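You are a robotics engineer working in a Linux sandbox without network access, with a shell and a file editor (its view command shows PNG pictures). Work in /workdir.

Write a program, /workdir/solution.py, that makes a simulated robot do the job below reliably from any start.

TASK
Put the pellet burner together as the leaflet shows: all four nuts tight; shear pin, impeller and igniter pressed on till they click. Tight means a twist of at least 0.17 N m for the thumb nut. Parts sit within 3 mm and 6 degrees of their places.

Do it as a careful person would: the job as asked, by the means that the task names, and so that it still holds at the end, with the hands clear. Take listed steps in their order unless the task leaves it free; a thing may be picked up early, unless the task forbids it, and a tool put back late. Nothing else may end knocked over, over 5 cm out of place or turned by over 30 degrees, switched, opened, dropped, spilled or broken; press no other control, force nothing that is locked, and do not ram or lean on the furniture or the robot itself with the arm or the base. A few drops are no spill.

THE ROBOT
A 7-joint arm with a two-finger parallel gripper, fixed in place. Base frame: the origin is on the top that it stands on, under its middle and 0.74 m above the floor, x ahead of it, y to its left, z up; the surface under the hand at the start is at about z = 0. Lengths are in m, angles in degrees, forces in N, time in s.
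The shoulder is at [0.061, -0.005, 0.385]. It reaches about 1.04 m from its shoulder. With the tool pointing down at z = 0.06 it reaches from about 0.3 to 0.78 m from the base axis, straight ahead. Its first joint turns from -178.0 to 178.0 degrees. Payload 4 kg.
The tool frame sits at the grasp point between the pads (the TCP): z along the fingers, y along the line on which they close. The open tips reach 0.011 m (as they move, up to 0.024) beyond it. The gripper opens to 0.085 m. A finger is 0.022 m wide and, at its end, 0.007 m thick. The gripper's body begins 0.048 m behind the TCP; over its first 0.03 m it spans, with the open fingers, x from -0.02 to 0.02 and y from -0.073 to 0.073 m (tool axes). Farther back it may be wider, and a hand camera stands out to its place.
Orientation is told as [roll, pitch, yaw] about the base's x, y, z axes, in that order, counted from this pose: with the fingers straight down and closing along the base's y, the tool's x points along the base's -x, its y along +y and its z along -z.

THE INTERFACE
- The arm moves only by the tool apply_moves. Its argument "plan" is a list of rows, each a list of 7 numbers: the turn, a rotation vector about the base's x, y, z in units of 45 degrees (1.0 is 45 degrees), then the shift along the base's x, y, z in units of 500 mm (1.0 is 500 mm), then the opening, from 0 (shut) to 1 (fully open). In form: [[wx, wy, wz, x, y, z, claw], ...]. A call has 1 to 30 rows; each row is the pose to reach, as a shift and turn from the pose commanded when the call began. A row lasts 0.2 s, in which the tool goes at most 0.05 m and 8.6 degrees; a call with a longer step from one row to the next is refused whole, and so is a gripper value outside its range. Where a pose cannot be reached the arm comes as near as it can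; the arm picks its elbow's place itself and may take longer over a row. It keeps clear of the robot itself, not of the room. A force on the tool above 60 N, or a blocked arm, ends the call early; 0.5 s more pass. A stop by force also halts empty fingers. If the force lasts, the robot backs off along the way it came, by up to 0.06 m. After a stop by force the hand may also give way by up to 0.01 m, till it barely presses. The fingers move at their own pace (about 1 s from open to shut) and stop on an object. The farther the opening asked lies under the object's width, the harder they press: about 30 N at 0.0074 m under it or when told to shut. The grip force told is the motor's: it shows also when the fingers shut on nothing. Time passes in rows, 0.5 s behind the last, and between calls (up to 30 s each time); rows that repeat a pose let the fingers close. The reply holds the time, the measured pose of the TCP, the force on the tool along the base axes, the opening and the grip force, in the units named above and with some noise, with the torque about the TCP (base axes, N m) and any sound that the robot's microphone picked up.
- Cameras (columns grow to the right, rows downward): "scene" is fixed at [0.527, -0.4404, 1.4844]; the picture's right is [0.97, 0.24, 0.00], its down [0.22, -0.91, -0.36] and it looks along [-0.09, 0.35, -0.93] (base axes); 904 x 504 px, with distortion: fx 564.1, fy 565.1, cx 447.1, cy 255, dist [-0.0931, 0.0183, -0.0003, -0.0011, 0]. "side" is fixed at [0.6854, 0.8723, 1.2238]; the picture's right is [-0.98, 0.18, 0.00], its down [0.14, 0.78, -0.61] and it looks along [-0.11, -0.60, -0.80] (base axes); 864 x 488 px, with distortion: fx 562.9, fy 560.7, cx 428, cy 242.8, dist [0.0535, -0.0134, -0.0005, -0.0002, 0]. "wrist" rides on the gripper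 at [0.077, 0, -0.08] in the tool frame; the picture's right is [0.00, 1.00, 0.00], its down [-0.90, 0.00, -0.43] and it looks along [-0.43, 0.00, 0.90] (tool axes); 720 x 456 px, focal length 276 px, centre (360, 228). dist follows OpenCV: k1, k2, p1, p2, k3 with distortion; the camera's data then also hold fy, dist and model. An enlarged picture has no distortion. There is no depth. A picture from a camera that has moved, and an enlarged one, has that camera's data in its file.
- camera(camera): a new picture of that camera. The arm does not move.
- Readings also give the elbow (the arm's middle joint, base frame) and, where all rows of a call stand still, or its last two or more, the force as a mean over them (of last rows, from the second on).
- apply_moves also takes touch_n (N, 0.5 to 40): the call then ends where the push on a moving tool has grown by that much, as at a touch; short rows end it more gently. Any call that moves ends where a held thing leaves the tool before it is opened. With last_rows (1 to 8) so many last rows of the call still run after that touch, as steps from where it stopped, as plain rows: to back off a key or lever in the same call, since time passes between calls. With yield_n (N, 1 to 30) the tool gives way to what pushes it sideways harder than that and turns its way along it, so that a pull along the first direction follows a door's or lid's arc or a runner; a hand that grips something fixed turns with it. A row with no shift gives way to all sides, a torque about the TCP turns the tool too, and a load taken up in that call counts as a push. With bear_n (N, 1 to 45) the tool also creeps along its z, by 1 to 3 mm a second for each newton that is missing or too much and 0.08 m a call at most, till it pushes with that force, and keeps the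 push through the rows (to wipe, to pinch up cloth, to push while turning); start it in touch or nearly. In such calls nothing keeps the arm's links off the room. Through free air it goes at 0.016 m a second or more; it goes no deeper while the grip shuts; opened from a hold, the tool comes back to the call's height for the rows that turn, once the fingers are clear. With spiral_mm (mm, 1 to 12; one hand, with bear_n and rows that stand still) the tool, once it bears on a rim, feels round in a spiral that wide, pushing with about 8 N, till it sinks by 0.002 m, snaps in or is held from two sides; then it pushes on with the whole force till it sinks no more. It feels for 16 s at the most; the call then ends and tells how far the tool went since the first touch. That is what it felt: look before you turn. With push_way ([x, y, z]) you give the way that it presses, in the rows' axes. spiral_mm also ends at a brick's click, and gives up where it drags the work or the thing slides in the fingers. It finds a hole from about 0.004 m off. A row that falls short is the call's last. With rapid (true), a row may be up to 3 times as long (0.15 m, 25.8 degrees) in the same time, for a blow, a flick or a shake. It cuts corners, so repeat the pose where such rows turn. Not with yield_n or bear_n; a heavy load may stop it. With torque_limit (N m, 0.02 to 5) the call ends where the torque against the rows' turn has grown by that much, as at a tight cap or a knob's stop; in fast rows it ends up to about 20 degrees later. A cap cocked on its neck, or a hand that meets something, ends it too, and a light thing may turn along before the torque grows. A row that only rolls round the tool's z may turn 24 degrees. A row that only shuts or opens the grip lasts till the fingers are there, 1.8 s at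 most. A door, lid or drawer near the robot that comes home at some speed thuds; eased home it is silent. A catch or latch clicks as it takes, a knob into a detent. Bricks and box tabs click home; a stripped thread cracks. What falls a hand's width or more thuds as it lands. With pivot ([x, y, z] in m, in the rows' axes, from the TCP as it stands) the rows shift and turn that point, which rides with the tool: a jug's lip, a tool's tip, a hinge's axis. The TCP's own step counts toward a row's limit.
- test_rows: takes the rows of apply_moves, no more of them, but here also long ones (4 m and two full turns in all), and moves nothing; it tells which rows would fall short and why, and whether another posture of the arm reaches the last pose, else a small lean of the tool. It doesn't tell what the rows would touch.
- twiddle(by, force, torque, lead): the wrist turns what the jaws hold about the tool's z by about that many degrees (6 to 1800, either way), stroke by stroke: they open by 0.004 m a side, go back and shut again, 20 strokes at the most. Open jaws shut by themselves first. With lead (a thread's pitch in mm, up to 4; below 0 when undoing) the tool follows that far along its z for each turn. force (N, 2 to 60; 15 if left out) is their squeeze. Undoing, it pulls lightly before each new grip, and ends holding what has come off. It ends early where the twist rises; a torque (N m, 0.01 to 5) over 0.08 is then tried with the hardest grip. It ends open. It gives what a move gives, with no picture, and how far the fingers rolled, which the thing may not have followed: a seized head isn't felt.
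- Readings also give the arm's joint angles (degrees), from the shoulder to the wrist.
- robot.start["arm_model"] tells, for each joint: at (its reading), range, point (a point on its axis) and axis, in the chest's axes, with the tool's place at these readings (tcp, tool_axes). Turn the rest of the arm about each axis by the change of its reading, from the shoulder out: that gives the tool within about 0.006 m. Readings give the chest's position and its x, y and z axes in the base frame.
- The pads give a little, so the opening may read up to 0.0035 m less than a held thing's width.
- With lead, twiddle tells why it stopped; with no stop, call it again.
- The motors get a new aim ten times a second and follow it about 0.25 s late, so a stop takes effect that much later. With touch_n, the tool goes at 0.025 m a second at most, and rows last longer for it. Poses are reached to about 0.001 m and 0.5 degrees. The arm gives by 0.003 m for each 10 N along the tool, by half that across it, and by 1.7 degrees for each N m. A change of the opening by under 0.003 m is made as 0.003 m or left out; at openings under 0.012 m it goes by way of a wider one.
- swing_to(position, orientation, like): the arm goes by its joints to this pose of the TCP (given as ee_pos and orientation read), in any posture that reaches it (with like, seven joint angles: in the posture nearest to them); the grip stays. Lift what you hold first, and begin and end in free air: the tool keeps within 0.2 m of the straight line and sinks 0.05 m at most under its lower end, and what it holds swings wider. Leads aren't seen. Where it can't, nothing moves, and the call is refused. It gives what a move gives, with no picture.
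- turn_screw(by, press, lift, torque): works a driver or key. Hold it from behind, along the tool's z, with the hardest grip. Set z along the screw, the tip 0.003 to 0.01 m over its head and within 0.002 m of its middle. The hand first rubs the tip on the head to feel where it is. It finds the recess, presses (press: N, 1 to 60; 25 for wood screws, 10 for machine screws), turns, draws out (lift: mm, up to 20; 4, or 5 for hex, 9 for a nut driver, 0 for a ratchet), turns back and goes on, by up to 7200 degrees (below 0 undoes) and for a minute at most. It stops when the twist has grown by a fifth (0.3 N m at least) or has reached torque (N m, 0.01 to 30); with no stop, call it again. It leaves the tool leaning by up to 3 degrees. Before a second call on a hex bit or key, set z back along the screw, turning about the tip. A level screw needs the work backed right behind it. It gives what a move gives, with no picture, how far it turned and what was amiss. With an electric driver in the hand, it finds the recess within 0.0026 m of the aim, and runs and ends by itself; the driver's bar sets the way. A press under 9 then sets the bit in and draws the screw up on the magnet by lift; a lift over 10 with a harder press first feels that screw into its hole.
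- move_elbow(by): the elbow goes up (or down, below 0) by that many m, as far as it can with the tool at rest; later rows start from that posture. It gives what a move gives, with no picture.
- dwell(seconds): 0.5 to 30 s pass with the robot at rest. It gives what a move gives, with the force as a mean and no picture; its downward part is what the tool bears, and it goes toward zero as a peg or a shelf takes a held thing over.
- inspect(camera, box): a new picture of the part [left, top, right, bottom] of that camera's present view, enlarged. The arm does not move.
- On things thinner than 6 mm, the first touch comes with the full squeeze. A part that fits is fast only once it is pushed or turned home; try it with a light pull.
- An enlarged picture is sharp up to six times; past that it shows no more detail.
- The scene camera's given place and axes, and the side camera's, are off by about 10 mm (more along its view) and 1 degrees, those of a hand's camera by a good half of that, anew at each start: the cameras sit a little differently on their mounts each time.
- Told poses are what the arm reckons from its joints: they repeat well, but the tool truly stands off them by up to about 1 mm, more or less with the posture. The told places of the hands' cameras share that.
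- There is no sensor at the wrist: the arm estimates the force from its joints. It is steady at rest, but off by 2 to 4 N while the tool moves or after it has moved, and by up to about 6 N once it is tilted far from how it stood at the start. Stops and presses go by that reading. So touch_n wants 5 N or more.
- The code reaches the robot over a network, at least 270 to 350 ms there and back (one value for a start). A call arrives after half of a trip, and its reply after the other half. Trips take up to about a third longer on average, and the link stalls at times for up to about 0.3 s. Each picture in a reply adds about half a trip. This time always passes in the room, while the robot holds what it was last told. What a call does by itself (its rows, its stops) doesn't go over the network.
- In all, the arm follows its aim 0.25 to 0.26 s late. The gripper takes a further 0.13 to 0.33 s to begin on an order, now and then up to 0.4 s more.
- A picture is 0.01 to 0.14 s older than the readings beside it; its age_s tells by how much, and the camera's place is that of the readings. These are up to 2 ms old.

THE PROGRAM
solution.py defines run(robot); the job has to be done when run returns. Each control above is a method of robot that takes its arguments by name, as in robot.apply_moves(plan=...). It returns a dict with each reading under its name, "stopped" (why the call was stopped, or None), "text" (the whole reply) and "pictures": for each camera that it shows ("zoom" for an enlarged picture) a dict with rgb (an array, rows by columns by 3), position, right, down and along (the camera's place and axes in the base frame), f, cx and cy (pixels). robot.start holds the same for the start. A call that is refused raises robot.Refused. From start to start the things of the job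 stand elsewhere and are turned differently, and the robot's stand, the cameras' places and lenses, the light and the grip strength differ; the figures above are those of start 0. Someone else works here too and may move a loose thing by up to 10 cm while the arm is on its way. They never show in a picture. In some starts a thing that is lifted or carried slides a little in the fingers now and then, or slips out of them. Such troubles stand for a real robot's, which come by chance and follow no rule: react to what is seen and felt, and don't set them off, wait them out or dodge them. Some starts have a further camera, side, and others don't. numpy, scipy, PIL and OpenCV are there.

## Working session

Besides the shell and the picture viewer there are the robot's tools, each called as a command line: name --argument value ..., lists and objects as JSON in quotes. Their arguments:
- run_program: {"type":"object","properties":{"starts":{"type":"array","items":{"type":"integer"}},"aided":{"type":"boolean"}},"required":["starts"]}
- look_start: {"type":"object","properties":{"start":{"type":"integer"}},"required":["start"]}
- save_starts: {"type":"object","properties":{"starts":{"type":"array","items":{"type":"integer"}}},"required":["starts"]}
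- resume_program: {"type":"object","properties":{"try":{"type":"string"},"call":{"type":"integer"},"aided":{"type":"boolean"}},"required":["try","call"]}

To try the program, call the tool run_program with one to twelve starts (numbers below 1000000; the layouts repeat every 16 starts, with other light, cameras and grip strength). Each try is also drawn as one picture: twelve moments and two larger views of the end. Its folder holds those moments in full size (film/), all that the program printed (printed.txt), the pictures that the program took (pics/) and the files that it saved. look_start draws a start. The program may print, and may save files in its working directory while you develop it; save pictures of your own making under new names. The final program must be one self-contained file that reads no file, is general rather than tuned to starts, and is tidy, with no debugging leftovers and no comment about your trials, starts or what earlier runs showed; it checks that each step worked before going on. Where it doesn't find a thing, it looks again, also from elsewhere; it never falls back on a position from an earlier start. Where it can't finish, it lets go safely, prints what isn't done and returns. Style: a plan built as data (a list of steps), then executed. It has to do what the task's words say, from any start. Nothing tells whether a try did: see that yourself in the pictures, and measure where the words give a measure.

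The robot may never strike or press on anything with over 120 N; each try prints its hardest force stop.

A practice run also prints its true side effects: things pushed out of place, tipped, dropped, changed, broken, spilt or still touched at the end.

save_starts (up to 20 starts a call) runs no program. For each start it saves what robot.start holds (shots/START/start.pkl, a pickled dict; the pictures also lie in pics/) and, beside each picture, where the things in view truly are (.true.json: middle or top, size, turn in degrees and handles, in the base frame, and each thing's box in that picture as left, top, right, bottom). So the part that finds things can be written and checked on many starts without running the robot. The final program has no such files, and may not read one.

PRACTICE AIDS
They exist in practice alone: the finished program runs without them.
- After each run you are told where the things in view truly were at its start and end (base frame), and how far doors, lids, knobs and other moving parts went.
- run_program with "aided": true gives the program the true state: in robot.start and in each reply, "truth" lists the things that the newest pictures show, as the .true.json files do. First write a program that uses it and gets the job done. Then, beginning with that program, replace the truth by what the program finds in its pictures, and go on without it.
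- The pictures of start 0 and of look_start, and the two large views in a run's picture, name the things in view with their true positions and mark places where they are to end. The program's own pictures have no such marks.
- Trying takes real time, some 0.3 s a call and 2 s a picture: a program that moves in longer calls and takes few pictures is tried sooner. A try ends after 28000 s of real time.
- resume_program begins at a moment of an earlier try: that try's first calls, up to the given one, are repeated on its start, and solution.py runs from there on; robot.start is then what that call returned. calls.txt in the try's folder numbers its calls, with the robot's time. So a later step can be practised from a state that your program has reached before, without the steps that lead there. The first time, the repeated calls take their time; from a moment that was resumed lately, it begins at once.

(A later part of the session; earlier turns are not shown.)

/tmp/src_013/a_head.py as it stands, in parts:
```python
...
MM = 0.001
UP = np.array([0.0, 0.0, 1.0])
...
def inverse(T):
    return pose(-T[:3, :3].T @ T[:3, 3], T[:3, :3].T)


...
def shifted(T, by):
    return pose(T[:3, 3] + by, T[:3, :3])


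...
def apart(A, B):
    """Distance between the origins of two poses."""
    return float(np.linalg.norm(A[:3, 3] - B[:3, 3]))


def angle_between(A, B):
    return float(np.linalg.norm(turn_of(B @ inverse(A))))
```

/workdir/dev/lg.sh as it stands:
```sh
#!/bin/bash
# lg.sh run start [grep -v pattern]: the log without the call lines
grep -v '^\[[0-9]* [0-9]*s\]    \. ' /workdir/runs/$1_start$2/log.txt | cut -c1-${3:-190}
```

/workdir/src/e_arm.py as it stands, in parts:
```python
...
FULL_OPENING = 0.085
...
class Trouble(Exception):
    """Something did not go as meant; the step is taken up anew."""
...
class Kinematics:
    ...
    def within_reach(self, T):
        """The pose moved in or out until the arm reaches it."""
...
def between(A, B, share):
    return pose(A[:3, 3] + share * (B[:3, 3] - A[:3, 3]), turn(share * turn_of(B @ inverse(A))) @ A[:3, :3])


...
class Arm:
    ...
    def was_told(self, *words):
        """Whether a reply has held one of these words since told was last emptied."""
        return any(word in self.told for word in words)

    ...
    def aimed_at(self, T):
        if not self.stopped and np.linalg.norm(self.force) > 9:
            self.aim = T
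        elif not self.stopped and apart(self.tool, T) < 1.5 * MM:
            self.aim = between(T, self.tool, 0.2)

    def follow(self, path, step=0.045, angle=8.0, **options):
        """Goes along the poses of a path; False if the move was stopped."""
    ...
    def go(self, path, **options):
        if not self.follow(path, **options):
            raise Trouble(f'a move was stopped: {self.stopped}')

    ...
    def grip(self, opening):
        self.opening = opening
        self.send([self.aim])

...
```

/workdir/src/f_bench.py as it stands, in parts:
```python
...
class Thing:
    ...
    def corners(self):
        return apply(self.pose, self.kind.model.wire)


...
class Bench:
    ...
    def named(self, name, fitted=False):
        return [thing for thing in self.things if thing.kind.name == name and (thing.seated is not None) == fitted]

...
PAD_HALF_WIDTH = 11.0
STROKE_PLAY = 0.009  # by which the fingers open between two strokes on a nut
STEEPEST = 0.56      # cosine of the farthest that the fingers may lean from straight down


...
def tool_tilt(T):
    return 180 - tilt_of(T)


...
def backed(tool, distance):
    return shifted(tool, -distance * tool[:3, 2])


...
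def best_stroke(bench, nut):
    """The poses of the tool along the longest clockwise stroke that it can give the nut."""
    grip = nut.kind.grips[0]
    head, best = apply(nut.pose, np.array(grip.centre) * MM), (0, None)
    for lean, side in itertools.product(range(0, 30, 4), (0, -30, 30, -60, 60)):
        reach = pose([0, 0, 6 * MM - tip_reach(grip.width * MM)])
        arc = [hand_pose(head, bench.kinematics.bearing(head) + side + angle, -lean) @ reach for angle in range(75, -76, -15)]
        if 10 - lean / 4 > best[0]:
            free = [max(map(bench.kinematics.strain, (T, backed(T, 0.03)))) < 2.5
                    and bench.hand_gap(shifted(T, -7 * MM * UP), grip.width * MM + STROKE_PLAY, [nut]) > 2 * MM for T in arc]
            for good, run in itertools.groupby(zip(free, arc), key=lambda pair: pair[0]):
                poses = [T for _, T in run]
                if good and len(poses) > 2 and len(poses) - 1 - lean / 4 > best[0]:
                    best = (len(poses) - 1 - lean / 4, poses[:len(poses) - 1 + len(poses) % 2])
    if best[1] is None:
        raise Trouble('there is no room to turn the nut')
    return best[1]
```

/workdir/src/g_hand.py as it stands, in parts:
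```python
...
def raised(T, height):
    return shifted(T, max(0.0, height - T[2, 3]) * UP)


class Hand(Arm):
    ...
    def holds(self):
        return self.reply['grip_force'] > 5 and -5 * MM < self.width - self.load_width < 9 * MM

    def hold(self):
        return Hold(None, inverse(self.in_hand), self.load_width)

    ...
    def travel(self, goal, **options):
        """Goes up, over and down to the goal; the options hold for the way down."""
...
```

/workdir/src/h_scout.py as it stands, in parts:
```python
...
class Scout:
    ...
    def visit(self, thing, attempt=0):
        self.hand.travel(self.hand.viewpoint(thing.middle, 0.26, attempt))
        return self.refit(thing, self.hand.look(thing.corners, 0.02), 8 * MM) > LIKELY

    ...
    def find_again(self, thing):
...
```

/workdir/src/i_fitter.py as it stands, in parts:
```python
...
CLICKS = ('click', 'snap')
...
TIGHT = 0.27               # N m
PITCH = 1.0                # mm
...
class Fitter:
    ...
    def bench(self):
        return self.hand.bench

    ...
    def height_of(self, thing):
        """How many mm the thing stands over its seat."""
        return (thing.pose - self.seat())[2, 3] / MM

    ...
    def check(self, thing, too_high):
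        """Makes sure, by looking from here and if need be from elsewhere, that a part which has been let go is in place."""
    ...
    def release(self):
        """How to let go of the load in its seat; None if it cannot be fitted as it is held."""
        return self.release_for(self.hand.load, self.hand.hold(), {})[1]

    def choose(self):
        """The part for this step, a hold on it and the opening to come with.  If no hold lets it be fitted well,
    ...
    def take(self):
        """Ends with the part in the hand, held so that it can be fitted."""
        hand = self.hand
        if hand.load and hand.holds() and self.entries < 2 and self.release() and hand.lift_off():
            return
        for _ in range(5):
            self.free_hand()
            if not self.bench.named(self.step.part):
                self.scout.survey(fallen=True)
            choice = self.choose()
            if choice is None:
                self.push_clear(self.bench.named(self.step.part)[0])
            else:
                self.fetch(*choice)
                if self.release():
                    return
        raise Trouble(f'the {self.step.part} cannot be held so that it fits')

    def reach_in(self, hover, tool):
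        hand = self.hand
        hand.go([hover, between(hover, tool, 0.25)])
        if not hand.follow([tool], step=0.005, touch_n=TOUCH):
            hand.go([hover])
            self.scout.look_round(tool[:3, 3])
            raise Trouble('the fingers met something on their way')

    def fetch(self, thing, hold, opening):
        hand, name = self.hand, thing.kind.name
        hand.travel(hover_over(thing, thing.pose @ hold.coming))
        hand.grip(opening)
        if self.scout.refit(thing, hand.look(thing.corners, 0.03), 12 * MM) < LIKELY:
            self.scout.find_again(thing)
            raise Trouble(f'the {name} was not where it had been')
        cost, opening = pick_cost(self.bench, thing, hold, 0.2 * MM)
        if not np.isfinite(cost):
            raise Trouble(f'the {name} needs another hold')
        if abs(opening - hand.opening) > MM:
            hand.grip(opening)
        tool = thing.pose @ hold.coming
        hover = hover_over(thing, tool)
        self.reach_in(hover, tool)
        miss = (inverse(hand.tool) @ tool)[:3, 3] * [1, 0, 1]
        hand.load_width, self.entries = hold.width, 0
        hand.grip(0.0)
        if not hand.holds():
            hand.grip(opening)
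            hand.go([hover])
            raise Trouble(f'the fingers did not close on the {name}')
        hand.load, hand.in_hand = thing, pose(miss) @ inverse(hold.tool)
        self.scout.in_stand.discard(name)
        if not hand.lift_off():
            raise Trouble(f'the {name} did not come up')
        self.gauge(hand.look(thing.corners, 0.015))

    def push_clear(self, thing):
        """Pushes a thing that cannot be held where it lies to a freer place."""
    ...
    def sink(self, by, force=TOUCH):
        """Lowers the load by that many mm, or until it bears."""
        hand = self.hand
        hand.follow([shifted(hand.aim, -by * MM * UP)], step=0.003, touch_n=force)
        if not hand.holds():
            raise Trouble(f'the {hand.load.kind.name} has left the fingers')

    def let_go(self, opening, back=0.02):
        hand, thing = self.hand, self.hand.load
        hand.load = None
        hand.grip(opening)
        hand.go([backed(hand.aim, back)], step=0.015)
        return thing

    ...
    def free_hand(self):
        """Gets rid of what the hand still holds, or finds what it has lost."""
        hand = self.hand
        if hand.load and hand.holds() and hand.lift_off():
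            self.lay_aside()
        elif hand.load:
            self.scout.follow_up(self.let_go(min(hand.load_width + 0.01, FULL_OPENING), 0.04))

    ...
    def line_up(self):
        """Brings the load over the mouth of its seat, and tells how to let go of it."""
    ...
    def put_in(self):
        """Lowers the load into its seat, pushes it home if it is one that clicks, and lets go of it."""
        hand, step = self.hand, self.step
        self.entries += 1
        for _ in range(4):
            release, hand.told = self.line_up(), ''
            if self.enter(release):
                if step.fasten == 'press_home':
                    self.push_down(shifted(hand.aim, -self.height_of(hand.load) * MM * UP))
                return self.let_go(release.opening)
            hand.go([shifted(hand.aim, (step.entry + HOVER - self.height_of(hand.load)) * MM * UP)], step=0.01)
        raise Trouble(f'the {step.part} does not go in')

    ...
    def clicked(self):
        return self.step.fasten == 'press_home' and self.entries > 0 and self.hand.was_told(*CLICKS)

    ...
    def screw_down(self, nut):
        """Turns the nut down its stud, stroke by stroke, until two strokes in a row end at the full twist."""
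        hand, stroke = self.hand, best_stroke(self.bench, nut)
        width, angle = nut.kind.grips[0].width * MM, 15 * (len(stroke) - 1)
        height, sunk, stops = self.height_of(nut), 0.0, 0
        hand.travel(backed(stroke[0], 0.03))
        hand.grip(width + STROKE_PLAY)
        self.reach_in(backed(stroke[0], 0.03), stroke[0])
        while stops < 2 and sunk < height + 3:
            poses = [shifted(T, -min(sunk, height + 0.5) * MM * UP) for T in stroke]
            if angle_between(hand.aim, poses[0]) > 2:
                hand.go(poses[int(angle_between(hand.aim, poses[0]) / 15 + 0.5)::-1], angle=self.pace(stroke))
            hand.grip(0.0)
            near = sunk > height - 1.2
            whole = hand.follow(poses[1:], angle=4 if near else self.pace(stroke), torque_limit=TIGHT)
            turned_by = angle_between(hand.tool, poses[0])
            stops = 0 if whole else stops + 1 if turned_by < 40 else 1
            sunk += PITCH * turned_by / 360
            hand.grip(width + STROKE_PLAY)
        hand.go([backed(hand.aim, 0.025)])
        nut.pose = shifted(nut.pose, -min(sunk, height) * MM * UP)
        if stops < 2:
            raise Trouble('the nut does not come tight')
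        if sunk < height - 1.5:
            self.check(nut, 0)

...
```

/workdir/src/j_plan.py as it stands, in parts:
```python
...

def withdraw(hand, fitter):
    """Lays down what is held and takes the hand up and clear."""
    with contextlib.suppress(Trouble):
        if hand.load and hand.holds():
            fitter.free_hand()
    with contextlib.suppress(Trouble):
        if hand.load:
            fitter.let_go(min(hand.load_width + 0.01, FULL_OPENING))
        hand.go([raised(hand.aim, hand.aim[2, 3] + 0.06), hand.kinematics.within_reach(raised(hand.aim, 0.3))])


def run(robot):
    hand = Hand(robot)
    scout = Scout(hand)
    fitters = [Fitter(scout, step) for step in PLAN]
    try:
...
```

```bash
cd /workdir; dev/ed.sh <<'E'
sub('src/e_arm.py', '''apart(self.tool, T) < 1.5 * MM:
            self.aim = between(T, self.tool, 0.2)''', '''apart(self.tool, T) < 3 * MM:
            self.aim = between(T, self.tool, 0.25)''')
sub('src/i_fitter.py', "return self.step.fasten == 'press_home' and self.entries > 0 and self.hand.was_told(*CLICKS)", "return self.step.fasten == 'press_home' and self.hand.was_told(*CLICKS)")
sub('src/i_fitter.py', "            release, hand.told = self.line_up(), ''\n", "            release = self.line_up()\n")
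sub('src/i_fitter.py', "        hand.load_width, self.entries = hold.width, 0\n", "        hand.load_width, hand.told, self.entries = hold.width, '', 0\n")
cut('src/i_fitter.py', "        width, angle = nut.kind.grips[0].width * MM", None, '''        opening, plain = nut.kind.grips[0].width * MM + STROKE_PLAY, tool_tilt(stroke[0]) < 1
        height, sunk, stops = self.height_of(nut), 0.0, 0
        hand.travel(backed(stroke[0], 0.03))
        hand.grip(opening)
        self.reach_in(backed(stroke[0], 0.03), stroke[0])
        while stops < 2 and sunk < height + 3:
            poses = [shifted(T, -min(sunk, height + 0.5) * MM * UP) for T in stroke]
            if angle_between(hand.aim, poses[0]) > 2:
                hand.go(poses[round(angle_between(hand.aim, poses[0]) / STROKE_STEP)::-1])
            hand.grip(0.0)
            pace = 4 if sunk > height - 1.2 else 22 if plain else 8
            path = [hand.aim @ inverse(poses[0]) @ T for T in poses[1:]]
            whole = hand.follow(path, angle=pace, torque_limit=TIGHT)
            turned_by = angle_between(hand.tool, poses[0])
            stops = 0 if whole else stops + 1 if turned_by < 40 else 1
            sunk += PITCH * turned_by / 360
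            hand.grip(opening)
        hand.go([backed(hand.aim, 0.025)])
        nut.pose = shifted(nut.pose, -min(sunk, height) * MM * UP)
        if stops < 2:
            raise Trouble('the nut does not come tight')
        if sunk < height - 1.5:
            self.check(nut, 0)
''')
sub('src/f_bench.py', "STROKE_PLAY = 0.009  # by which the fingers open between two strokes on a nut\n", "STROKE_PLAY = 0.009  # by which the fingers open between two strokes on a nut\nSTROKE_STEP = 15     # degrees between the poses of a stroke\n")
sub('src/f_bench.py', "for angle in range(75, -76, -15)]", "\n               for angle in range(75, -76, -STROKE_STEP)]")
sub('src/f_bench.py', "@ reach \n", "@ reach\n")
# take: look again before giving up on holds
sub('src/i_fitter.py', '''            if choice is None:
                self.push_clear(self.bench.named(self.step.part)[0])
            else:
                self.fetch(*choice)
                if self.release():
                    return
''', '''            thing = self.bench.named(self.step.part)[0]
            if choice:
                self.fetch(*choice)
                if self.release():
                    return
            elif not self.scout.visit(thing, self.troubles):
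                self.scout.find_again(thing)
            elif self.choose() is None:
                self.push_clear(thing)
''')
cut('src/j_plan.py', "def withdraw", "def run", '''def withdraw(hand, fitter):
    """Lays down what is held and takes the hand up and clear."""
    with contextlib.suppress(Trouble):
        if hand.load and hand.holds():
            fitter.free_hand()
    with contextlib.suppress(Trouble):
        if hand.load and hand.holds():
            fitter.sink(hand.load.corners[:, 2].min() / MM + 3)
    with contextlib.suppress(Trouble):
        if hand.load:
            fitter.let_go(min(hand.load_width + 0.01, FULL_OPENING))
        hand.go([raised(hand.aim, hand.aim[2, 3] + 0.06), hand.kinematics.within_reach(raised(hand.aim, 0.3))])


''')
E
dev/build.sh; cat dev/lib.py | head -40; cd dev; time python plan.py
```

```text
2216 solution.py
import pickle,sys,glob,time,json,os
for f in sorted(glob.glob('/workdir/src/[a-y]_*.py')): exec(compile(open(f).read(),f,'exec'))
from mont import mont
np.set_printoptions(precision=3,suppress=True,linewidth=170)
def draw(view,items,gamma=0.75,others=()):
    im=(255*(view.rgb/255.)**gamma).astype(np.uint8)
    for k,(model,T) in enumerate(items):
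        pts,_=outline(model,T,view,3*view.pixel(apply(T,model.middle)),others)
        for u in view.project(apply(T,pts)): im[int(u[1]),int(u[0])]=[(0,255,0),(255,0,255),(255,255,0)][k%3]
    return im
def show(T): return f"({T[0,3]*1e3:.2f} {T[1,3]*1e3:.2f} {T[2,3]*1e3:.2f} | {np.round(turn_of(pose(yaw=-yaw_of(T))@T)[:2],2)} yaw {yaw_of(T):.2f})"
import re
def loadpic(png):
    d=json.load(open(png[:-4]+'.json')); d['rgb']=cv2.imread(png)[:,:,::-1].copy(); return d
def runpics(folder):
    return [(os.path.basename(p)[:-4],loadpic(p)) for p in sorted(glob.glob(folder+'/pics/*.png')) if not os.path.basename(p).startswith('000')]
def surveydir(k): return sorted(glob.glob(f'/workdir/runs/00[678]_start{k}'))[-1]
def truth(k):
    out=[]
    for f in sorted(glob.glob(f'/workdir/shots/{k}/pics/*.true.json')):
        for t in json.load(open(f))['things']:
            if not any(o['name']==t['name'] and o['centre']==t['centre'] for o in out): out.append(t)
    return out
def mosaics(k):
    """survey views emulated as 2x mosaics"""
    cal=pickle.load(open('/workdir/dev/cal.pkl','rb')); P=[p for n,p in runpics(surveydir(k))]; out=[]
    for s in range(4):
        full=dict(P[5*s]); im=cv2.resize(full['rgb'],None,fx=2,fy=2,interpolation=cv2.INTER_CUBIC)
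        for t in P[5*s+1:5*s+5]:
            z=2*full['f']/t['f']; A=np.array([[z,0,2*full['cx']-z*t['cx']+0.5*z-0.5],[0,z,2*full['cy']-z*t['cy']+0.5*z-0.5]])
            w=cv2.warpAffine(t['rgb'],A,(1440,912),flags=cv2.INTER_LINEAR); m=cv2.warpAffine(np.full((456,720),255,np.uint8),A,(1440,912))>254
            im[m]=w[m]
        full.update(rgb=im,f=2*full['f'],cx=2*full['cx'],cy=2*full['cy']); out.append(View(full,cal[k][1],0.085))
    return cal[k][0],out
def runmount(run):
    l=[x for x in open(f'/workdir/runs/{run}/log.txt') if 'set_up' in x][0]
    m=re.findall(r'\[([^\]]*)\]',l.split('mount')[1]); c=re.search(r'\((\S+) (\S+) \S+ \| \[.*?\] (\S+)\)',l).groups()
    return pose(np.array(m[0].split(),float)*MM,turn(np.array(m[1].split(),float))),pose([float(c[0])*MM,float(c[1])*MM,0.06],yaw=float(c[2]))
0 50s fan:t0 pot:t5 gua:t0 nut:t0s150l0 nut:t0s150l0 nut:t0s150l0 nut:t12r18s150l8 bea:t0 mot:t0 aug:t0d14c2 pin:t5 imp:t5 cov:t30 ign:t8 spr:t16 fun:t20o5
1 15s fan:t8 pot:t12 gua:t12 nut:t0s150l0 nut:t0s150l0 nut:t0s150l0 nut:t8s150l4 bea:t8 mot:t12 aug:t10Pd4 pin:t12 imp:t2 cov:t12 ign:t0 spr:t0 fun:t5
2 17s fan:t12 pot:t0 gua:t25 nut:t0s150l0 nut:t0s150l0 nut:t0s150l0 nut:t5s150l0 bea:t16r12 mot:t25 aug:t5P pin:t20 imp:t12 cov:t5 ign:t0 spr:t0 fun:t0
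3 26s fan:t25 pot:t0 gua:t5 nut:t5s150l0 nut:t5s150l0 nut:t12s150l0 nut:t16s150l0 bea:t8 mot:t20 aug:t5P pin:t8 imp:t5 cov:t2 ign:t0 spr:t2 fun:t0
4 35s fan:t20r6 pot:t5 gua:t12 nut:t0s150l0 nut:t0s150l0 nut:t5s150l0 nut:t25s150l8 bea:t12 mot:t8 aug:t0P>PARK0>t5Pd4c3 pin:t12 imp:t12 cov:t12 ign:t0 spr:t0 fun:t5
5 16s fan:t12 pot:t5 gua:t8 nut:t0s150l0 nut:t0s150l0 nut:t0s150l0 nut:t12s150l4 bea:t12 mot:t8 aug:t10Pd4 pin:t12 imp:t2 cov:t8 ign:t0 spr:t2 fun:t5
6 44s fan:t0 pot:t5 gua:t35c3 nut:t0s150l0 nut:t0s150l0 nut:t12s150l0 nut:t20r6o5s150l4 bea:t0 mot:t0 aug:t0P pin:t12 imp:t0 cov:t40 ign:t8 spr:t5 fun:t5
7 23s fan:t2 pot:t5 gua:t8 nut:t0s150l0 nut:t0s150l0 nut:t12s150l0 nut:t25s150l4 bea:t12 mot:t8 aug:t10Pd4 pin:t12 imp:t2 cov:t12 ign:t0 spr:t2 fun:t5
8 26s fan:t20 pot:t5 gua:t5 nut:t5s150l4 nut:t0s150l0 nut:t0s150l0 nut:t12s150l4 mot:t16 aug:t30P>PARK0>t10Po5d4 pin:t35 imp:t16 cov:t12 ign:t0 spr:t0 fun:t12
9 50s fan:t2 pot:t5 gua:t8 nut:t0s150l0 nut:t0s150l0 nut:t20s150l0 nut:t16r18s150l4c6 bea:t12 mot:t16 aug:t5Pd4 pin:t12 imp:t2 cov:t12 ign:t0 spr:t2 fun:t5
10 30s fan:t30 pot:t12 gua:t50c3 nut:t0s150l0 nut:t0s150l0 nut:t0s150l0 nut:t2s150l0 bea:t5 mot:t8 aug:t0P pin:t0 imp:t45 cov:t8 ign:t0 spr:t12 fun:t0
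11 40s fan:t8 pot:t0 gua:t12 nut:t0s150l0 nut:t0s150l0 nut:t0s150l0 nut:t20s150l0 bea:t2 mot:t12 aug:t0P pin:t8 imp:t16 cov:t0 ign:t2 spr:t35 fun:t0
12 34s fan:t20 pot:t12 gua:t0 nut:t0s150l0 nut:t16s150l0 nut:t20s150l0 nut:t20s150l24 bea:t0 mot:t8c2 aug:t0P pin:t2 imp:t2 cov:t5 ign:t5 spr:t5 fun:t0
13 39s fan:t12 pot:t0 gua:t20 nut:t0s150l0 nut:t0s150l0 nut:t5s150l0 nut:t12s150l0 bea:t5 mot:t8 aug:t0P pin:t5 imp:t0 cov:t2 ign:t0 spr:t16 fun:t0
14 36s fan:t0 pot:t0 gua:t8 nut:t0s150l0 nut:t5s150l0 nut:t8s150l0 nut:t12s150l0 bea:t16 mot:t12 aug:t0P pin:t5 imp:t16 cov:t0 ign:t0 spr:t16 fun:t0
15 32s fan:t2 pot:t0 gua:t8 nut:t0s150l0 nut:t0s150l0 nut:t8s150l0 nut:t12s150l0 bea:t5 mot:t12 aug:t0P pin:t5 imp:t25 cov:t0 ign:t0 spr:t0 fun:t0
real	4m33.260s
user	8m31.887s
sys	0m0.095s
```

run_program --starts '[0,2,3,5,6,8,9,10]' --aided true

```text
start 0: the program ran to its end; ended at 1782 s after 808 calls; force stops 0; side effects: none; picture: runs/017_start0/film.png
truly, at the start (base frame, m): fire pot middle [0.319, -0.224, 0.03], turned 66.0 degrees; flame spreader middle [-0.031, -0.194, 0.023], turned 45.0 degrees; combustion fan middle [0.441, 0.285, 0.013], turned -157.0 degrees; fan guard middle [0.61, 0.409, 0.004], turned -59.0 degrees; auger motor middle [0.64, 0.185, 0.037], turned -135.0 degrees; nylon bearing middle [0.752, -0.002, 0.014], turned -143.0 degrees; auger middle [0.547, -0.092, 0.02], turned 50.0 degrees; auger cover middle [0.868, 0.065, 0.024], turned 116.0 degrees; pellet funnel middle [0.236, 0.013, 0.023], turned -77.0 degrees; thumb nut middle [0.336, -0.418, 0.012], turned -100.0 degrees; thumb nut middle [0.277, -0.334, 0.012], turned -35.0 degrees; thumb nut middle [0.249, -0.075, 0.012], turned 116.0 degrees; thumb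 nut middle [0.205, -0.429, 0.012], turned -177.0 degrees; igniter rod middle [0.183, -0.236, 0.046], turned -116.0 degrees; cooling impeller middle [0.736, 0.24, 0.011], turned 152.0 degrees; shear pin middle [0.165, -0.272, 0.054], turned -116.0 degrees
truly, at the end (base frame, m): fire pot middle [0.346, -0.052, 0.045], turned 45.0 degrees; flame spreader middle [0.346, -0.052, 0.089], turned 170.0 degrees; combustion fan middle [0.494, -0.013, 0.073], turned 135.0 degrees; fan guard middle [0.493, -0.013, 0.089], turned -135.0 degrees; auger motor middle [0.515, 0.118, 0.097], turned -135.0 degrees; nylon bearing middle [0.47, 0.073, 0.074], turned -135.0 degrees; auger middle [0.439, 0.042, 0.078], turned -135.0 degrees; auger cover middle [0.416, 0.02, 0.084], turned -135.0 degrees; pellet funnel middle [0.44, 0.044, 0.12], turned -45.0 degrees; thumb nut middle [0.389, -0.095, 0.074], turned -2.0 degrees; thumb nut middle [0.494, -0.047, 0.104], turned -4.0 degrees; thumb nut middle [0.301, -0.007, 0.074], turned -144.0 degrees; thumb nut middle [0.494, 0.022, 0.104], turned -135.0 degrees; igniter rod middle [0.344, -0.115, 0.05], turned -75.0 degrees; cooling impeller middle [0.531, 0.126, 0.133], turned 145.0 degrees; shear pin middle [0.497, 0.1, 0.082], turned -7.0 degrees
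nut: the nut is not seen in the fingers
The burner is put together.

start 2: the program ran to its end; ended at 223 s after 93 calls; force stops 0; side effects: none; picture: runs/017_start2/film.png
truly, at the start (base frame, m): fire pot middle [0.329, -0.349, 0.03], turned 47.0 degrees; flame spreader middle [0.678, -0.314, 0.023], turned 11.0 degrees; combustion fan middle [0.143, 0.265, 0.013], turned -143.0 degrees; fan guard middle [-0.003, 0.3, 0.004], turned 54.0 degrees; auger motor middle [0.355, 0.45, 0.037], turned 173.0 degrees; nylon bearing middle [0.037, 0.235, 0.014], turned -168.0 degrees; auger middle [0.481, 0.125, 0.019], turned 132.0 degrees; auger cover middle [0.107, 0.365, 0.024], turned 57.0 degrees; pellet funnel middle [0.639, -0.08, 0.023], turned 108.0 degrees; thumb nut middle [0.512, -0.14, 0.012], turned 72.0 degrees; thumb nut middle [0.473, -0.417, 0.012], turned -150.0 degrees; thumb nut middle [0.573, -0.118, 0.012], turned 142.0 degrees; thumb nut middle [0.782, -0.127, 0.012], turned 8.0 degrees; igniter rod middle [0.474, -0.263, 0.046], turned -53.0 degrees; cooling impeller middle [0.313, 0.273, 0.011], turned -39.0 degrees; shear pin middle [0.499, -0.295, 0.054], turned -53.0 degrees
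truly, at the end (base frame, m): fire pot middle [0.329, -0.349, 0.03], turned 47.0 degrees; flame spreader middle [0.678, -0.314, 0.023], turned 11.0 degrees; combustion fan middle [0.027, 0.468, 0.03], turned 120.0 degrees; fan guard middle [-0.003, 0.3, 0.004], turned 54.0 degrees; auger motor middle [0.355, 0.45, 0.037], turned 173.0 degrees; nylon bearing middle [0.037, 0.235, 0.014], turned -168.0 degrees; auger middle [0.481, 0.125, 0.019], turned 132.0 degrees; auger cover middle [0.107, 0.365, 0.024], turned 57.0 degrees; pellet funnel middle [0.639, -0.08, 0.023], turned 108.0 degrees; thumb nut middle [0.512, -0.14, 0.012], turned 72.0 degrees; thumb nut middle [0.473, -0.417, 0.012], turned -150.0 degrees; thumb nut middle [0.573, -0.118, 0.012], turned 142.0 degrees; thumb nut middle [0.782, -0.127, 0.012], turned 8.0 degrees; igniter rod middle [0.474, -0.263, 0.046], turned -53.0 degrees; cooling impeller middle [0.313, 0.273, 0.011], turned -39.0 degrees; shear pin middle [0.499, -0.295, 0.054], turned -53.0 degrees
fan: the fingers did not close on the fan
fan: the fan was not where it had been
fan: there is no free way
fan: there is no free way
fan: there is no free way
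fan: there is no free way
fan: there is no free way
fan: there is no free way
fan: there is no free way
fan: there is no free way
fan: there is no free way
fan: there is no free way
fan: there is no free way
fan: there is no free way
Stopped, as the fan could not be fitted. Not fitted: fan, pot, guard, nut, nut, nut, nut, bearing, motor, auger, pin, impeller, cover, igniter, spreader, funnel.

start 3: the program ran to its end; ended at 439 s after 210 calls; force stops 0; side effects: none; picture: runs/017_start3/film.png
truly, at the start (base frame, m): fire pot middle [0.227, -0.445, 0.03], turned 100.0 degrees; flame spreader middle [0.314, -0.665, 0.023], turned -114.0 degrees; combustion fan middle [0.204, 0.088, 0.013], turned -63.0 degrees; fan guard middle [0.243, 0.322, 0.004], turned 108.0 degrees; auger motor middle [0.385, 0.131, 0.037], turned 29.0 degrees; nylon bearing middle [0.469, 0.283, 0.014], turned 81.0 degrees; auger middle [0.465, -0.53, 0.014], turned -93.0 degrees; auger cover middle [0.54, 0.191, 0.024], turned 75.0 degrees; pellet funnel middle [0.375, -0.481, 0.023], turned 49.0 degrees; thumb nut middle [0.143, -0.265, 0.012], turned -160.0 degrees; thumb nut middle [0.339, -0.38, 0.012], turned 37.0 degrees; thumb nut middle [0.09, -0.225, 0.012], turned -173.0 degrees; thumb nut middle [0.036, -0.349, 0.012], turned 85.0 degrees; igniter rod middle [0.222, -0.588, 0.046], turned -121.0 degrees; cooling impeller middle [0.451, 0.015, 0.011], turned -137.0 degrees; shear pin middle [0.201, -0.622, 0.054], turned -121.0 degrees
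truly, at the end (base frame, m): fire pot middle [0.227, -0.445, 0.03], turned 100.0 degrees; flame spreader middle [0.314, -0.665, 0.023], turned -114.0 degrees; combustion fan middle [0.501, 0.347, 0.03], turned -6.0 degrees; fan guard middle [0.243, 0.322, 0.004], turned 108.0 degrees; auger motor middle [0.385, 0.131, 0.037], turned 29.0 degrees; nylon bearing middle [0.469, 0.283, 0.014], turned 81.0 degrees; auger middle [0.465, -0.53, 0.014], turned -93.0 degrees; auger cover middle [0.54, 0.191, 0.024], turned 75.0 degrees; pellet funnel middle [0.375, -0.481, 0.023], turned 49.0 degrees; thumb nut middle [0.143, -0.265, 0.012], turned -160.0 degrees; thumb nut middle [0.339, -0.38, 0.012], turned 37.0 degrees; thumb nut middle [0.09, -0.225, 0.012], turned -173.0 degrees; thumb nut middle [0.036, -0.349, 0.012], turned 85.0 degrees; igniter rod middle [0.222, -0.588, 0.046], turned -121.0 degrees; cooling impeller middle [0.451, 0.015, 0.011], turned -137.0 degrees; shear pin middle [0.201, -0.622, 0.054], turned -121.0 degrees
fan: a move was stopped: stopped in row 2: the held thing left the tool; the commanded pose is now the measured one
fan: the fingers did not close on the fan
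fan: the fingers did not close on the fan
fan: the fingers did not close on the fan
fan: the fan needs another hold
fan: the fan needs another hold
fan: the fan needs another hold
fan: the fan needs another hold
fan: the fan needs another hold
fan: the fan needs another hold
fan: the fan needs another hold
fan: the fan needs another hold
fan: the fan needs another hold
fan: the fan needs another hold
Stopped, as the fan could not be fitted. Not fitted: fan, pot, guard, nut, nut, nut, nut, bearing, motor, auger, pin, impeller, cover, igniter, spreader, funnel.

start 5: the program ran to its end; ended at 1834 s after 807 calls; force stops 0; side effects: none; picture: runs/017_start5/film.png
truly, at the start (base frame, m): fire pot middle [0.525, -0.428, 0.03], turned -155.0 degrees; flame spreader middle [0.374, -0.462, 0.023], turned 90.0 degrees; combustion fan middle [0.23, 0.203, 0.013], turned -113.0 degrees; fan guard middle [0.212, 0.295, 0.004], turned 0.0 degrees; auger motor middle [0.518, 0.268, 0.037], turned -3.0 degrees; nylon bearing middle [0.308, 0.233, 0.014], turned 20.0 degrees; auger middle [0.463, -0.099, 0.02], turned -65.0 degrees; auger cover middle [0.384, 0.146, 0.024], turned 21.0 degrees; pellet funnel middle [0.281, -0.344, 0.023], turned 165.0 degrees; thumb nut middle [0.034, -0.505, 0.012], turned 34.0 degrees; thumb nut middle [0.101, -0.247, 0.012], turned -41.0 degrees; thumb nut middle [0.394, -0.379, 0.012], turned 161.0 degrees; thumb nut middle [0.159, -0.464, 0.012], turned -37.0 degrees; igniter rod middle [0.239, -0.488, 0.046], turned -106.0 degrees; cooling impeller middle [0.43, 0.369, 0.011], turned 126.0 degrees; shear pin middle [0.228, -0.526, 0.054], turned -106.0 degrees
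truly, at the end (base frame, m): fire pot middle [0.28, -0.193, 0.044], turned -90.0 degrees; flame spreader middle [0.28, -0.193, 0.089], turned 101.0 degrees; combustion fan middle [0.358, -0.06, 0.073], turned -180.0 degrees; fan guard middle [0.359, -0.06, 0.089], turned -90.0 degrees; auger motor middle [0.281, 0.049, 0.097], turned -90.0 degrees; nylon bearing middle [0.28, -0.016, 0.074], turned -90.0 degrees; auger middle [0.279, -0.06, 0.078], turned -91.0 degrees; auger cover middle [0.28, -0.091, 0.084], turned -90.0 degrees; pellet funnel middle [0.28, -0.057, 0.12], turned -180.0 degrees; thumb nut middle [0.382, -0.084, 0.104], turned 106.0 degrees; thumb nut middle [0.218, -0.192, 0.074], turned -57.0 degrees; thumb nut middle [0.333, -0.036, 0.104], turned 167.0 degrees; thumb nut middle [0.342, -0.192, 0.074], turned -30.0 degrees; igniter rod middle [0.325, -0.238, 0.05], turned -80.0 degrees; cooling impeller middle [0.286, 0.066, 0.133], turned 90.0 degrees; shear pin middle [0.28, 0.023, 0.083], turned 18.0 degrees
The burner is put together.

start 6: the program ran to its end; ended at 1815 s after 819 calls; force stops 0; side effects: none; picture: runs/017_start6/film.png
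truly, at the start (base frame, m): fire pot middle [0.552, 0.023, 0.03], turned -43.0 degrees; flame spreader middle [0.322, -0.208, 0.023], turned 81.0 degrees; combustion fan middle [0.153, 0.538, 0.013], turned -69.0 degrees; fan guard middle [0.381, 0.809, 0.004], turned -114.0 degrees; auger motor middle [0.332, 0.607, 0.037], turned -107.0 degrees; nylon bearing middle [0.464, 0.555, 0.014], turned -52.0 degrees; auger middle [0.449, 0.394, 0.02], turned -93.0 degrees; auger cover middle [0.562, 0.688, 0.024], turned -59.0 degrees; pellet funnel middle [0.392, -0.001, 0.023], turned 16.0 degrees; thumb nut middle [0.131, 0.381, 0.012], turned -164.0 degrees; thumb nut middle [0.463, 0.139, 0.012], turned -140.0 degrees; thumb nut middle [0.203, 0.086, 0.012], turned 93.0 degrees; thumb nut middle [0.292, -0.083, 0.012], turned -106.0 degrees; igniter rod middle [0.288, 0.058, 0.046], turned -84.0 degrees; cooling impeller middle [0.104, 0.651, 0.011], turned -80.0 degrees; shear pin middle [0.293, 0.018, 0.054], turned -84.0 degrees
truly, at the end (base frame, m): fire pot middle [0.28, 0.208, 0.045], turned 90.0 degrees; flame spreader middle [0.279, 0.208, 0.089], turned 160.0 degrees; combustion fan middle [0.358, 0.341, 0.072], turned -90.0 degrees; fan guard middle [0.358, 0.34, 0.089], turned 0.0 degrees; auger motor middle [0.28, 0.449, 0.097], turned -90.0 degrees; nylon bearing middle [0.28, 0.384, 0.074], turned -90.0 degrees; auger middle [0.281, 0.341, 0.078], turned -90.0 degrees; auger cover middle [0.281, 0.308, 0.084], turned -90.0 degrees; pellet funnel middle [0.281, 0.342, 0.12], turned 90.0 degrees; thumb nut middle [0.383, 0.316, 0.104], turned 133.0 degrees; thumb nut middle [0.334, 0.364, 0.104], turned -126.0 degrees; thumb nut middle [0.218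, 0.208, 0.074], turned 113.0 degrees; thumb nut middle [0.342, 0.208, 0.074], turned -57.0 degrees; igniter rod middle [0.325, 0.162, 0.05], turned -70.0 degrees; cooling impeller middle [0.287, 0.466, 0.133], turned -110.0 degrees; shear pin middle [0.28, 0.423, 0.083], turned 30.0 degrees
nut: the nut does not sit in its place
The burner is put together.

start 8: the program ran to its end; ended at 2210 s after 979 calls; force stops 0; side effects: none; picture: runs/017_start8/film.png
truly, at the start (base frame, m): fire pot middle [0.342, -0.534, 0.03], turned -170.0 degrees; flame spreader middle [0.21, -0.623, 0.023], turned 116.0 degrees; combustion fan middle [0.168, 0.153, 0.013], turned -63.0 degrees; fan guard middle [0.371, 0.344, 0.004], turned -105.0 degrees; auger motor middle [0.282, 0.135, 0.037], turned -103.0 degrees; auger middle [0.362, -0.055, 0.014], turned 88.0 degrees; auger cover middle [0.433, 0.195, 0.024], turned 35.0 degrees; pellet funnel middle [0.373, -0.285, 0.023], turned -177.0 degrees; thumb nut middle [0.034, -0.415, 0.012], turned 26.0 degrees; thumb nut middle [0.041, -0.253, 0.012], turned -151.0 degrees; thumb nut middle [0.427, -0.433, 0.012], turned 148.0 degrees; thumb nut middle [0.069, -0.641, 0.012], turned 71.0 degrees; igniter rod middle [0.16, -0.469, 0.046], turned -87.0 degrees; cooling impeller middle [0.19, 0.29, 0.011], turned 104.0 degrees; shear pin middle [0.162, -0.509, 0.054], turned -87.0 degrees; pin stand middle [0.161, -0.489, 0.028], turned -87.0 degrees
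truly, at the end (base frame, m): fire pot middle [0.23, -0.242, 0.045], turned -90.0 degrees; flame spreader middle [0.23, -0.242, 0.089], turned 150.0 degrees; combustion fan middle [0.309, -0.11, 0.072], turned -90.0 degrees; fan guard middle [0.309, -0.11, 0.089], turned 180.0 degrees; auger motor middle [0.231, -0.003, 0.097], turned -90.0 degrees; nylon bearing middle [0.23, -0.066, 0.074], turned 91.0 degrees; auger middle [0.231, -0.11, 0.078], turned -89.0 degrees; auger cover middle [0.231, -0.141, 0.084], turned -90.0 degrees; pellet funnel middle [0.231, -0.107, 0.12], turned 180.0 degrees; thumb nut middle [0.292, -0.242, 0.074], turned 38.0 degrees; thumb nut middle [0.168, -0.242, 0.074], turned -170.0 degrees; thumb nut middle [0.332, -0.134, 0.104], turned 149.0 degrees; thumb nut middle [0.283, -0.085, 0.104], turned 103.0 degrees; igniter rod middle [0.275, -0.288, 0.05], turned -70.0 degrees; cooling impeller middle [0.237, 0.014, 0.133], turned 50.0 degrees; shear pin middle [0.231, -0.029, 0.083], turned -137.0 degrees
bearing: the bearing cannot be fitted as it is held
auger: the auger needs another hold
cover: the cover did not come up
The burner is put together.

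start 9: the program ran to its end; ended at 1747 s after 837 calls; force stops 0; side effects: none; picture: runs/017_start9/film.png
truly, at the start (base frame, m): fire pot middle [0.526, -0.303, 0.03], turned -80.0 degrees; flame spreader middle [0.324, -0.486, 0.023], turned -52.0 degrees; combustion fan middle [0.328, 0.352, 0.013], turned -154.0 degrees; fan guard middle [0.161, 0.307, 0.004], turned -124.0 degrees; auger motor middle [0.31, 0.181, 0.037], turned 119.0 degrees; nylon bearing middle [0.452, 0.354, 0.014], turned -9.0 degrees; auger middle [0.441, 0.006, 0.02], turned -85.0 degrees; auger cover middle [0.432, 0.22, 0.024], turned -90.0 degrees; pellet funnel middle [0.288, -0.377, 0.023], turned 174.0 degrees; thumb nut middle [0.073, -0.478, 0.012], turned 114.0 degrees; thumb nut middle [0.108, -0.16, 0.012], turned 173.0 degrees; thumb nut middle [0.142, -0.086, 0.012], turned -73.0 degrees; thumb nut middle [0.239, -0.539, 0.012], turned 176.0 degrees; igniter rod middle [0.183, -0.34, 0.046], turned -94.0 degrees; cooling impeller middle [0.509, 0.275, 0.011], turned -179.0 degrees; shear pin middle [0.18, -0.38, 0.054], turned -94.0 degrees
truly, at the end (base frame, m): fire pot middle [0.28, -0.192, 0.045], turned -90.0 degrees; flame spreader middle [0.28, -0.192, 0.089], turned -36.0 degrees; combustion fan middle [0.359, -0.06, 0.073], turned 180.0 degrees; fan guard middle [0.358, -0.06, 0.089], turned 180.0 degrees; auger motor middle [0.28, 0.048, 0.097], turned -90.0 degrees; nylon bearing middle [0.28, -0.016, 0.074], turned -90.0 degrees; auger middle [0.279, -0.06, 0.078], turned -90.0 degrees; auger cover middle [0.279, -0.091, 0.084], turned -90.0 degrees; pellet funnel middle [0.279, -0.058, 0.12], turned -90.0 degrees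; thumb nut middle [0.382, -0.084, 0.107], turned -2.0 degrees; thumb nut middle [0.342, -0.192, 0.074], turned -175.0 degrees; thumb nut middle [0.218, -0.192, 0.074], turned -75.0 degrees; thumb nut middle [0.333, -0.035, 0.104], turned -138.0 degrees; igniter rod middle [0.325, -0.238, 0.05], turned -64.0 degrees; cooling impeller middle [0.286, 0.065, 0.133], turned 170.0 degrees; shear pin middle [0.28, 0.022, 0.082], turned 33.0 degrees
auger: the auger does not sit in its place
cover: the cover did not come up
The burner is put together.

start 10: the program ran to its end; ended at 1695 s after 764 calls; force stops 0; side effects: none; picture: runs/017_start10/film.png
truly, at the start (base frame, m): fire pot middle [0.235, 0.177, 0.03], turned -160.0 degrees; flame spreader middle [0.074, 0.241, 0.023], turned -117.0 degrees; combustion fan middle [0.771, 0.499, 0.013], turned -141.0 degrees; fan guard middle [0.882, 0.477, 0.004], turned 8.0 degrees; auger motor middle [0.773, 0.246, 0.037], turned 76.0 degrees; nylon bearing middle [0.766, 0.116, 0.014], turned 66.0 degrees; auger middle [0.594, 0.129, 0.02], turned 177.0 degrees; auger cover middle [0.789, 0.007, 0.024], turned -126.0 degrees; pellet funnel middle [0.421, 0.131, 0.023], turned 90.0 degrees; thumb nut middle [0.298, 0.348, 0.012], turned 70.0 degrees; thumb nut middle [0.33, 0.492, 0.012], turned -159.0 degrees; thumb nut middle [0.494, 0.421, 0.012], turned 118.0 degrees; thumb nut middle [0.242, 0.578, 0.012], turned 179.0 degrees; igniter rod middle [0.205, 0.347, 0.046], turned -171.0 degrees; cooling impeller middle [0.961, 0.211, 0.011], turned 167.0 degrees; shear pin middle [0.166, 0.341, 0.054], turned -171.0 degrees
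truly, at the end (base frame, m): fire pot middle [0.408, 0.319, 0.045], turned 180.0 degrees; flame spreader middle [0.409, 0.319, 0.089], turned -171.0 degrees; combustion fan middle [0.541, 0.241, 0.073], turned -90.0 degrees; fan guard middle [0.541, 0.241, 0.089], turned 90.0 degrees; auger motor middle [0.649, 0.32, 0.097], turned -180.0 degrees; nylon bearing middle [0.584, 0.32, 0.074], turned -180.0 degrees; auger middle [0.541, 0.321, 0.078], turned 179.0 degrees; auger cover middle [0.509, 0.32, 0.084], turned -180.0 degrees; pellet funnel middle [0.542, 0.321, 0.12], turned 90.0 degrees; thumb nut middle [0.408, 0.258, 0.074], turned 62.0 degrees; thumb nut middle [0.565, 0.266, 0.104], turned 157.0 degrees; thumb nut middle [0.408, 0.382, 0.074], turned 43.0 degrees; thumb nut middle [0.516, 0.217, 0.104], turned 117.0 degrees; igniter rod middle [0.362, 0.275, 0.05], turned 161.0 degrees; cooling impeller middle [0.666, 0.314, 0.133], turned -100.0 degrees; shear pin middle [0.623, 0.32, 0.083], turned 138.0 degrees
The burner is put together.
```

```bash
cd /workdir; awk 'NR%6==0' /tmp/mem.log | head -30; grep -h "TORQUE\|END rss" runs/017_start*/log.txt | cut -c1-260; echo; dev/lg.sh 017 9 | grep -n "nut" | head -40
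```

```text
15:13:41 1691 2293 0.76 17
15:16:42 1486 2498 1.87 17
15:19:42 1404 2579 0.56 16
15:22:42 1377 2607 0.11 15
15:25:42 1301 2683 0.02 13
15:28:42 1270 2714 0.11 13
15:31:42 1275 2709 0.15 13
15:34:42 1274 2710 0.17 13
15:37:42 1284 2700 0.30 13
15:40:43 1281 2703 0.18 13
15:43:43 1282 2702 0.12 13
15:46:43 1283 2701 0.16 13
15:49:43 1284 2700 0.36 13
15:52:43 1191 2793 0.50 12
15:55:43 584 3400 0.35 6
15:58:43 422 3562 0.07 3
16:01:43 422 3561 0.05 3
16:04:43 325 3658 0.03 2
[232 495s] TORQUE 0.6/0.3/0.18 1.2/1.1/0.17 1.8/1.6/0.29 2.4/2.4/0.09 3.0/3.2/0.21 3.6/3.6/0.08 4.2/4.2/0.18 4.8/5.0/0.26 5.4/5.3/0.10 6.0/6.1/0.28 6.6/6.4/0.29 7.2/7.2/0.20 released by 0.24
[550 1348s] TORQUE 0.6/0.3/0.00 1.2/0.7/0.14 1.8/1.7/0.27 2.4/2.2/0.34 3.0/2.7/0.13 3.6/3.5/0.11 4.2/4.1/0.18 4.8/4.9/0.23 5.4/5.3/0.27 6.0/6.2/0.45 6.6/6.5/0.32 7.2/7.0/0.38 released by 0.33
[808 1782s] END rss 376 cpu 114
[220 497s] TORQUE 0.6/0.3/0.14 1.2/1.2/0.14 1.8/1.5/0.16 2.4/2.4/0.15 3.0/2.7/0.18 3.6/3.6/0.18 4.2/4.0/0.22 4.8/4.8/0.24 5.4/5.3/0.21 6.0/6.0/0.18 6.6/6.8/0.23 7.2/7.1/0.17 released by 0.15
[526 1273s] TORQUE 0.6/0.3/0.13 1.2/0.8/0.20 1.8/1.7/0.11 2.4/2.1/0.12 3.0/3.0/0.14 3.6/3.5/0.18 4.2/4.3/0.01 4.8/4.7/0.03 5.4/5.5/0.13 6.0/5.9/0.10 6.6/6.7/0.08 7.2/7.1/-0.04 released by 0.04
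[763 1694s] END rss 364 cpu 82
[92 223s] END rss 376 cpu 74
[210 439s] END rss 367 cpu 64
[242 553s] TORQUE 0.6/0.3/0.07 1.2/0.7/0.14 1.8/1.5/0.21 2.4/2.2/0.31 3.0/2.6/0.12 3.6/3.5/0.35 4.2/4.3/0.38 4.8/4.6/0.15 5.4/5.4/0.33 6.0/5.8/0.17 6.6/6.6/0.16 7.2/7.0/0.38 released by 0.33
[572 1445s] TORQUE 0.6/0.3/0.16 1.2/1.1/0.11 1.8/1.8/0.23 2.4/2.6/0.23 3.0/3.0/0.19 3.6/3.8/0.15 4.2/4.2/0.10 4.8/4.9/0.12 5.4/5.3/0.09 6.0/6.1/0.27 6.6/6.8/0.31 7.2/7.2/0.29 released by 0.30
[807 1833s] END rss 376 cpu 67
[233 511s] TORQUE 0.6/0.5/0.02 1.2/1.2/0.04 1.8/1.8/0.06 2.4/2.6/0.00 3.0/3.0/-0.03 3.6/3.6/-0.03 4.2/4.1/-0.09 4.8/5.1/0.09 5.4/5.4/0.04 6.0/5.9/0.10 6.6/6.9/-0.04 7.2/7.3/-0.09 released by 0.11
[585 1419s] TORQUE 0.6/0.4/0.06 1.2/1.2/0.12 1.8/1.8/0.11 2.4/2.5/0.13 3.0/2.9/0.12 3.6/3.6/0.00 4.2/4.2/0.10 4.8/4.7/0.10 5.4/5.6/-0.04 6.0/6.1/0.16 6.6/6.5/0.22 7.2/7.6/0.20 released by 0.09
[818 1815s] END rss 374 cpu 92
[240 559s] TORQUE 0.6/0.3/-0.02 1.2/1.1/0.17 1.8/1.6/0.02 2.4/2.3/0.11 3.0/3.0/0.23 3.6/3.4/0.04 4.2/4.2/0.14 4.8/4.8/0.14 5.4/5.6/0.18 6.0/6.2/0.06 6.6/6.7/0.16 7.2/7.2/0.13 released by 0.35
[586 1489s] TORQUE 0.6/0.3/0.09 1.2/0.8/0.18 1.8/1.6/0.06 2.4/2.1/0.04 3.0/3.0/0.19 3.6/3.5/0.10 4.2/4.3/0.15 4.8/4.7/-0.03 5.4/5.5/0.09 6.0/5.9/0.10 6.6/6.6/0.09 7.2/7.5/0.12 released by 0.33
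[979 2210s] END rss 369 cpu 123
[260 530s] TORQUE 0.6/0.3/0.07 1.2/0.8/0.10 1.8/1.7/0.10 2.4/2.1/0.08 3.0/3.0/0.07 3.6/3.4/0.08 4.2/4.2/0.03 4.8/4.6/0.05 5.4/5.5/0.09 6.0/5.9/0.02 6.6/6.7/0.05 7.2/7.2/0.07 released by 0.09
[540 1283s] TORQUE 0.6/0.4/0.06 1.2/1.2/0.06 1.8/1.7/0.06 2.4/2.3/-0.01 3.0/3.1/-0.02 3.6/3.5/-0.02 4.2/4.0/-0.05 4.8/5.1/0.06 5.4/5.6/0.07 6.0/6.1/0.16 6.6/6.7/0.08 7.2/7.2/0.14 released by 0.03
[836 1747s] END rss 361 cpu 127

4:[79 137s] survey stations 10 spreader:1.15 nut:1.12 fan:1.11 funnel:1.06 nut:1.04 nut:1.03 bearing:1.02 guard:1.00 cover:0.96 nut:0.93 impeller:0.93 pot:0.92 motor:0.89 mug:0.88 rest:0.78 au
29:[146 254s] FIT nut snap 146
30:[146 254s] choose == nut hold (0.0 0.0 33.7 | [0. 0.] 110.0) w 25 cost 0.0 open 39 
31:[152 265s] refit nut 1.21 (237.7 -538.5 0.2 | [0.2 0.1] -3.9) d[0.68 0.74 0.4 ] r[ 0.31  0.13 -0.95] vs-truth [-1.28  0.48 -0.28] yaw 0 tilt 0 
36:[167 289s] check sits nut 1.19 (-44.3 36.1 38.0 | [0.1 0. ] 148.5) d[-0.11 -0.25  4.94] r[ 0.02  0.07 -0.  ] vs-truth [-1.87 -0.29  0.79] yaw 0 tilt 0 
39:[261 531s] FIT nut snap 261
40:[261 531s] choose == nut hold (0.0 0.0 33.7 | [0. 0.] 100.0) w 25 cost 0.0 open 39 
41:[268 545s] refit nut 1.22 (72.1 -478.6 0.2 | [0.1 0. ] -6.1) d[0.54 0.59 0.21] r[ 0.21  0.13 -0.52] vs-truth [-0.86 -0.58 -0.33] yaw -0 tilt 0 
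46:[284 570s] check sits nut 1.18 (4.6 85.2 37.9 | [ 0.  -0.1] 161.2) d[-0.22  0.04  4.93] r[0.11 0.01 0.  ] vs-truth [-1.83 -0.05  1.01] yaw 0 tilt 0 
47:[319 657s] check sits nut 0.96 (4.8 85.4 35.6 | [ 0.  -0.3] 158.9) d[ 0.   -0.22  2.58] r[ 0.24 -0.08 -0.  ] vs-truth [-0.63 -1.33  0.67] yaw -0 tilt 0 
49:[319 657s] FIT nut snap 319
50:[319 657s] choose == nut hold (2.3 -6.3 36.0 | [ -0. -20.] 110.0) w 25 cost 1.7 open 39 cpu 10
51:[325 680s] refit nut 1.18 (106.6 -160.9 0.2 | [0.  0.2] -5.6) d[0.63 0.35 0.22] r[-0.07  0.26 -5.22] vs-truth [-1.4  -0.88 -0.27] yaw 0 tilt 0 
56:[341 704s] check sits nut 1.20 (112.1 44.7 8.2 | [0.  0.2] 119.1) d[-0.15  0.22  5.23] r[-0.09  0.15 -0.  ] vs-truth [-0.79 -0.54  1.12] yaw 0 tilt 0 
58:[422 938s] FIT nut snap 422
59:[422 938s] choose == nut hold (5.3 -5.7 34.9 | [18.6 15.1 -2.5] 5.1) w 25 cost 4.7 open 43 cpu 42
60:[428 987s] refit nut 0.98 (141.7 -86.9 0.1 | [-0. -0.] 4.6) d[ 1.22 -0.69 -0.18] r[-0.28 -0.27  2.49] vs-truth [-0.27 -0.86 -0.43] yaw -0 tilt 0 
67:[447 1013s] check sits nut 1.19 (112.1 -79.7 8.4 | [0.2 0.1] 122.3) d[0.23 0.15 5.41] r[0.1  0.19 0.  ] vs-truth [-0.43 -0.55  0.49] yaw 0 tilt 0 
```

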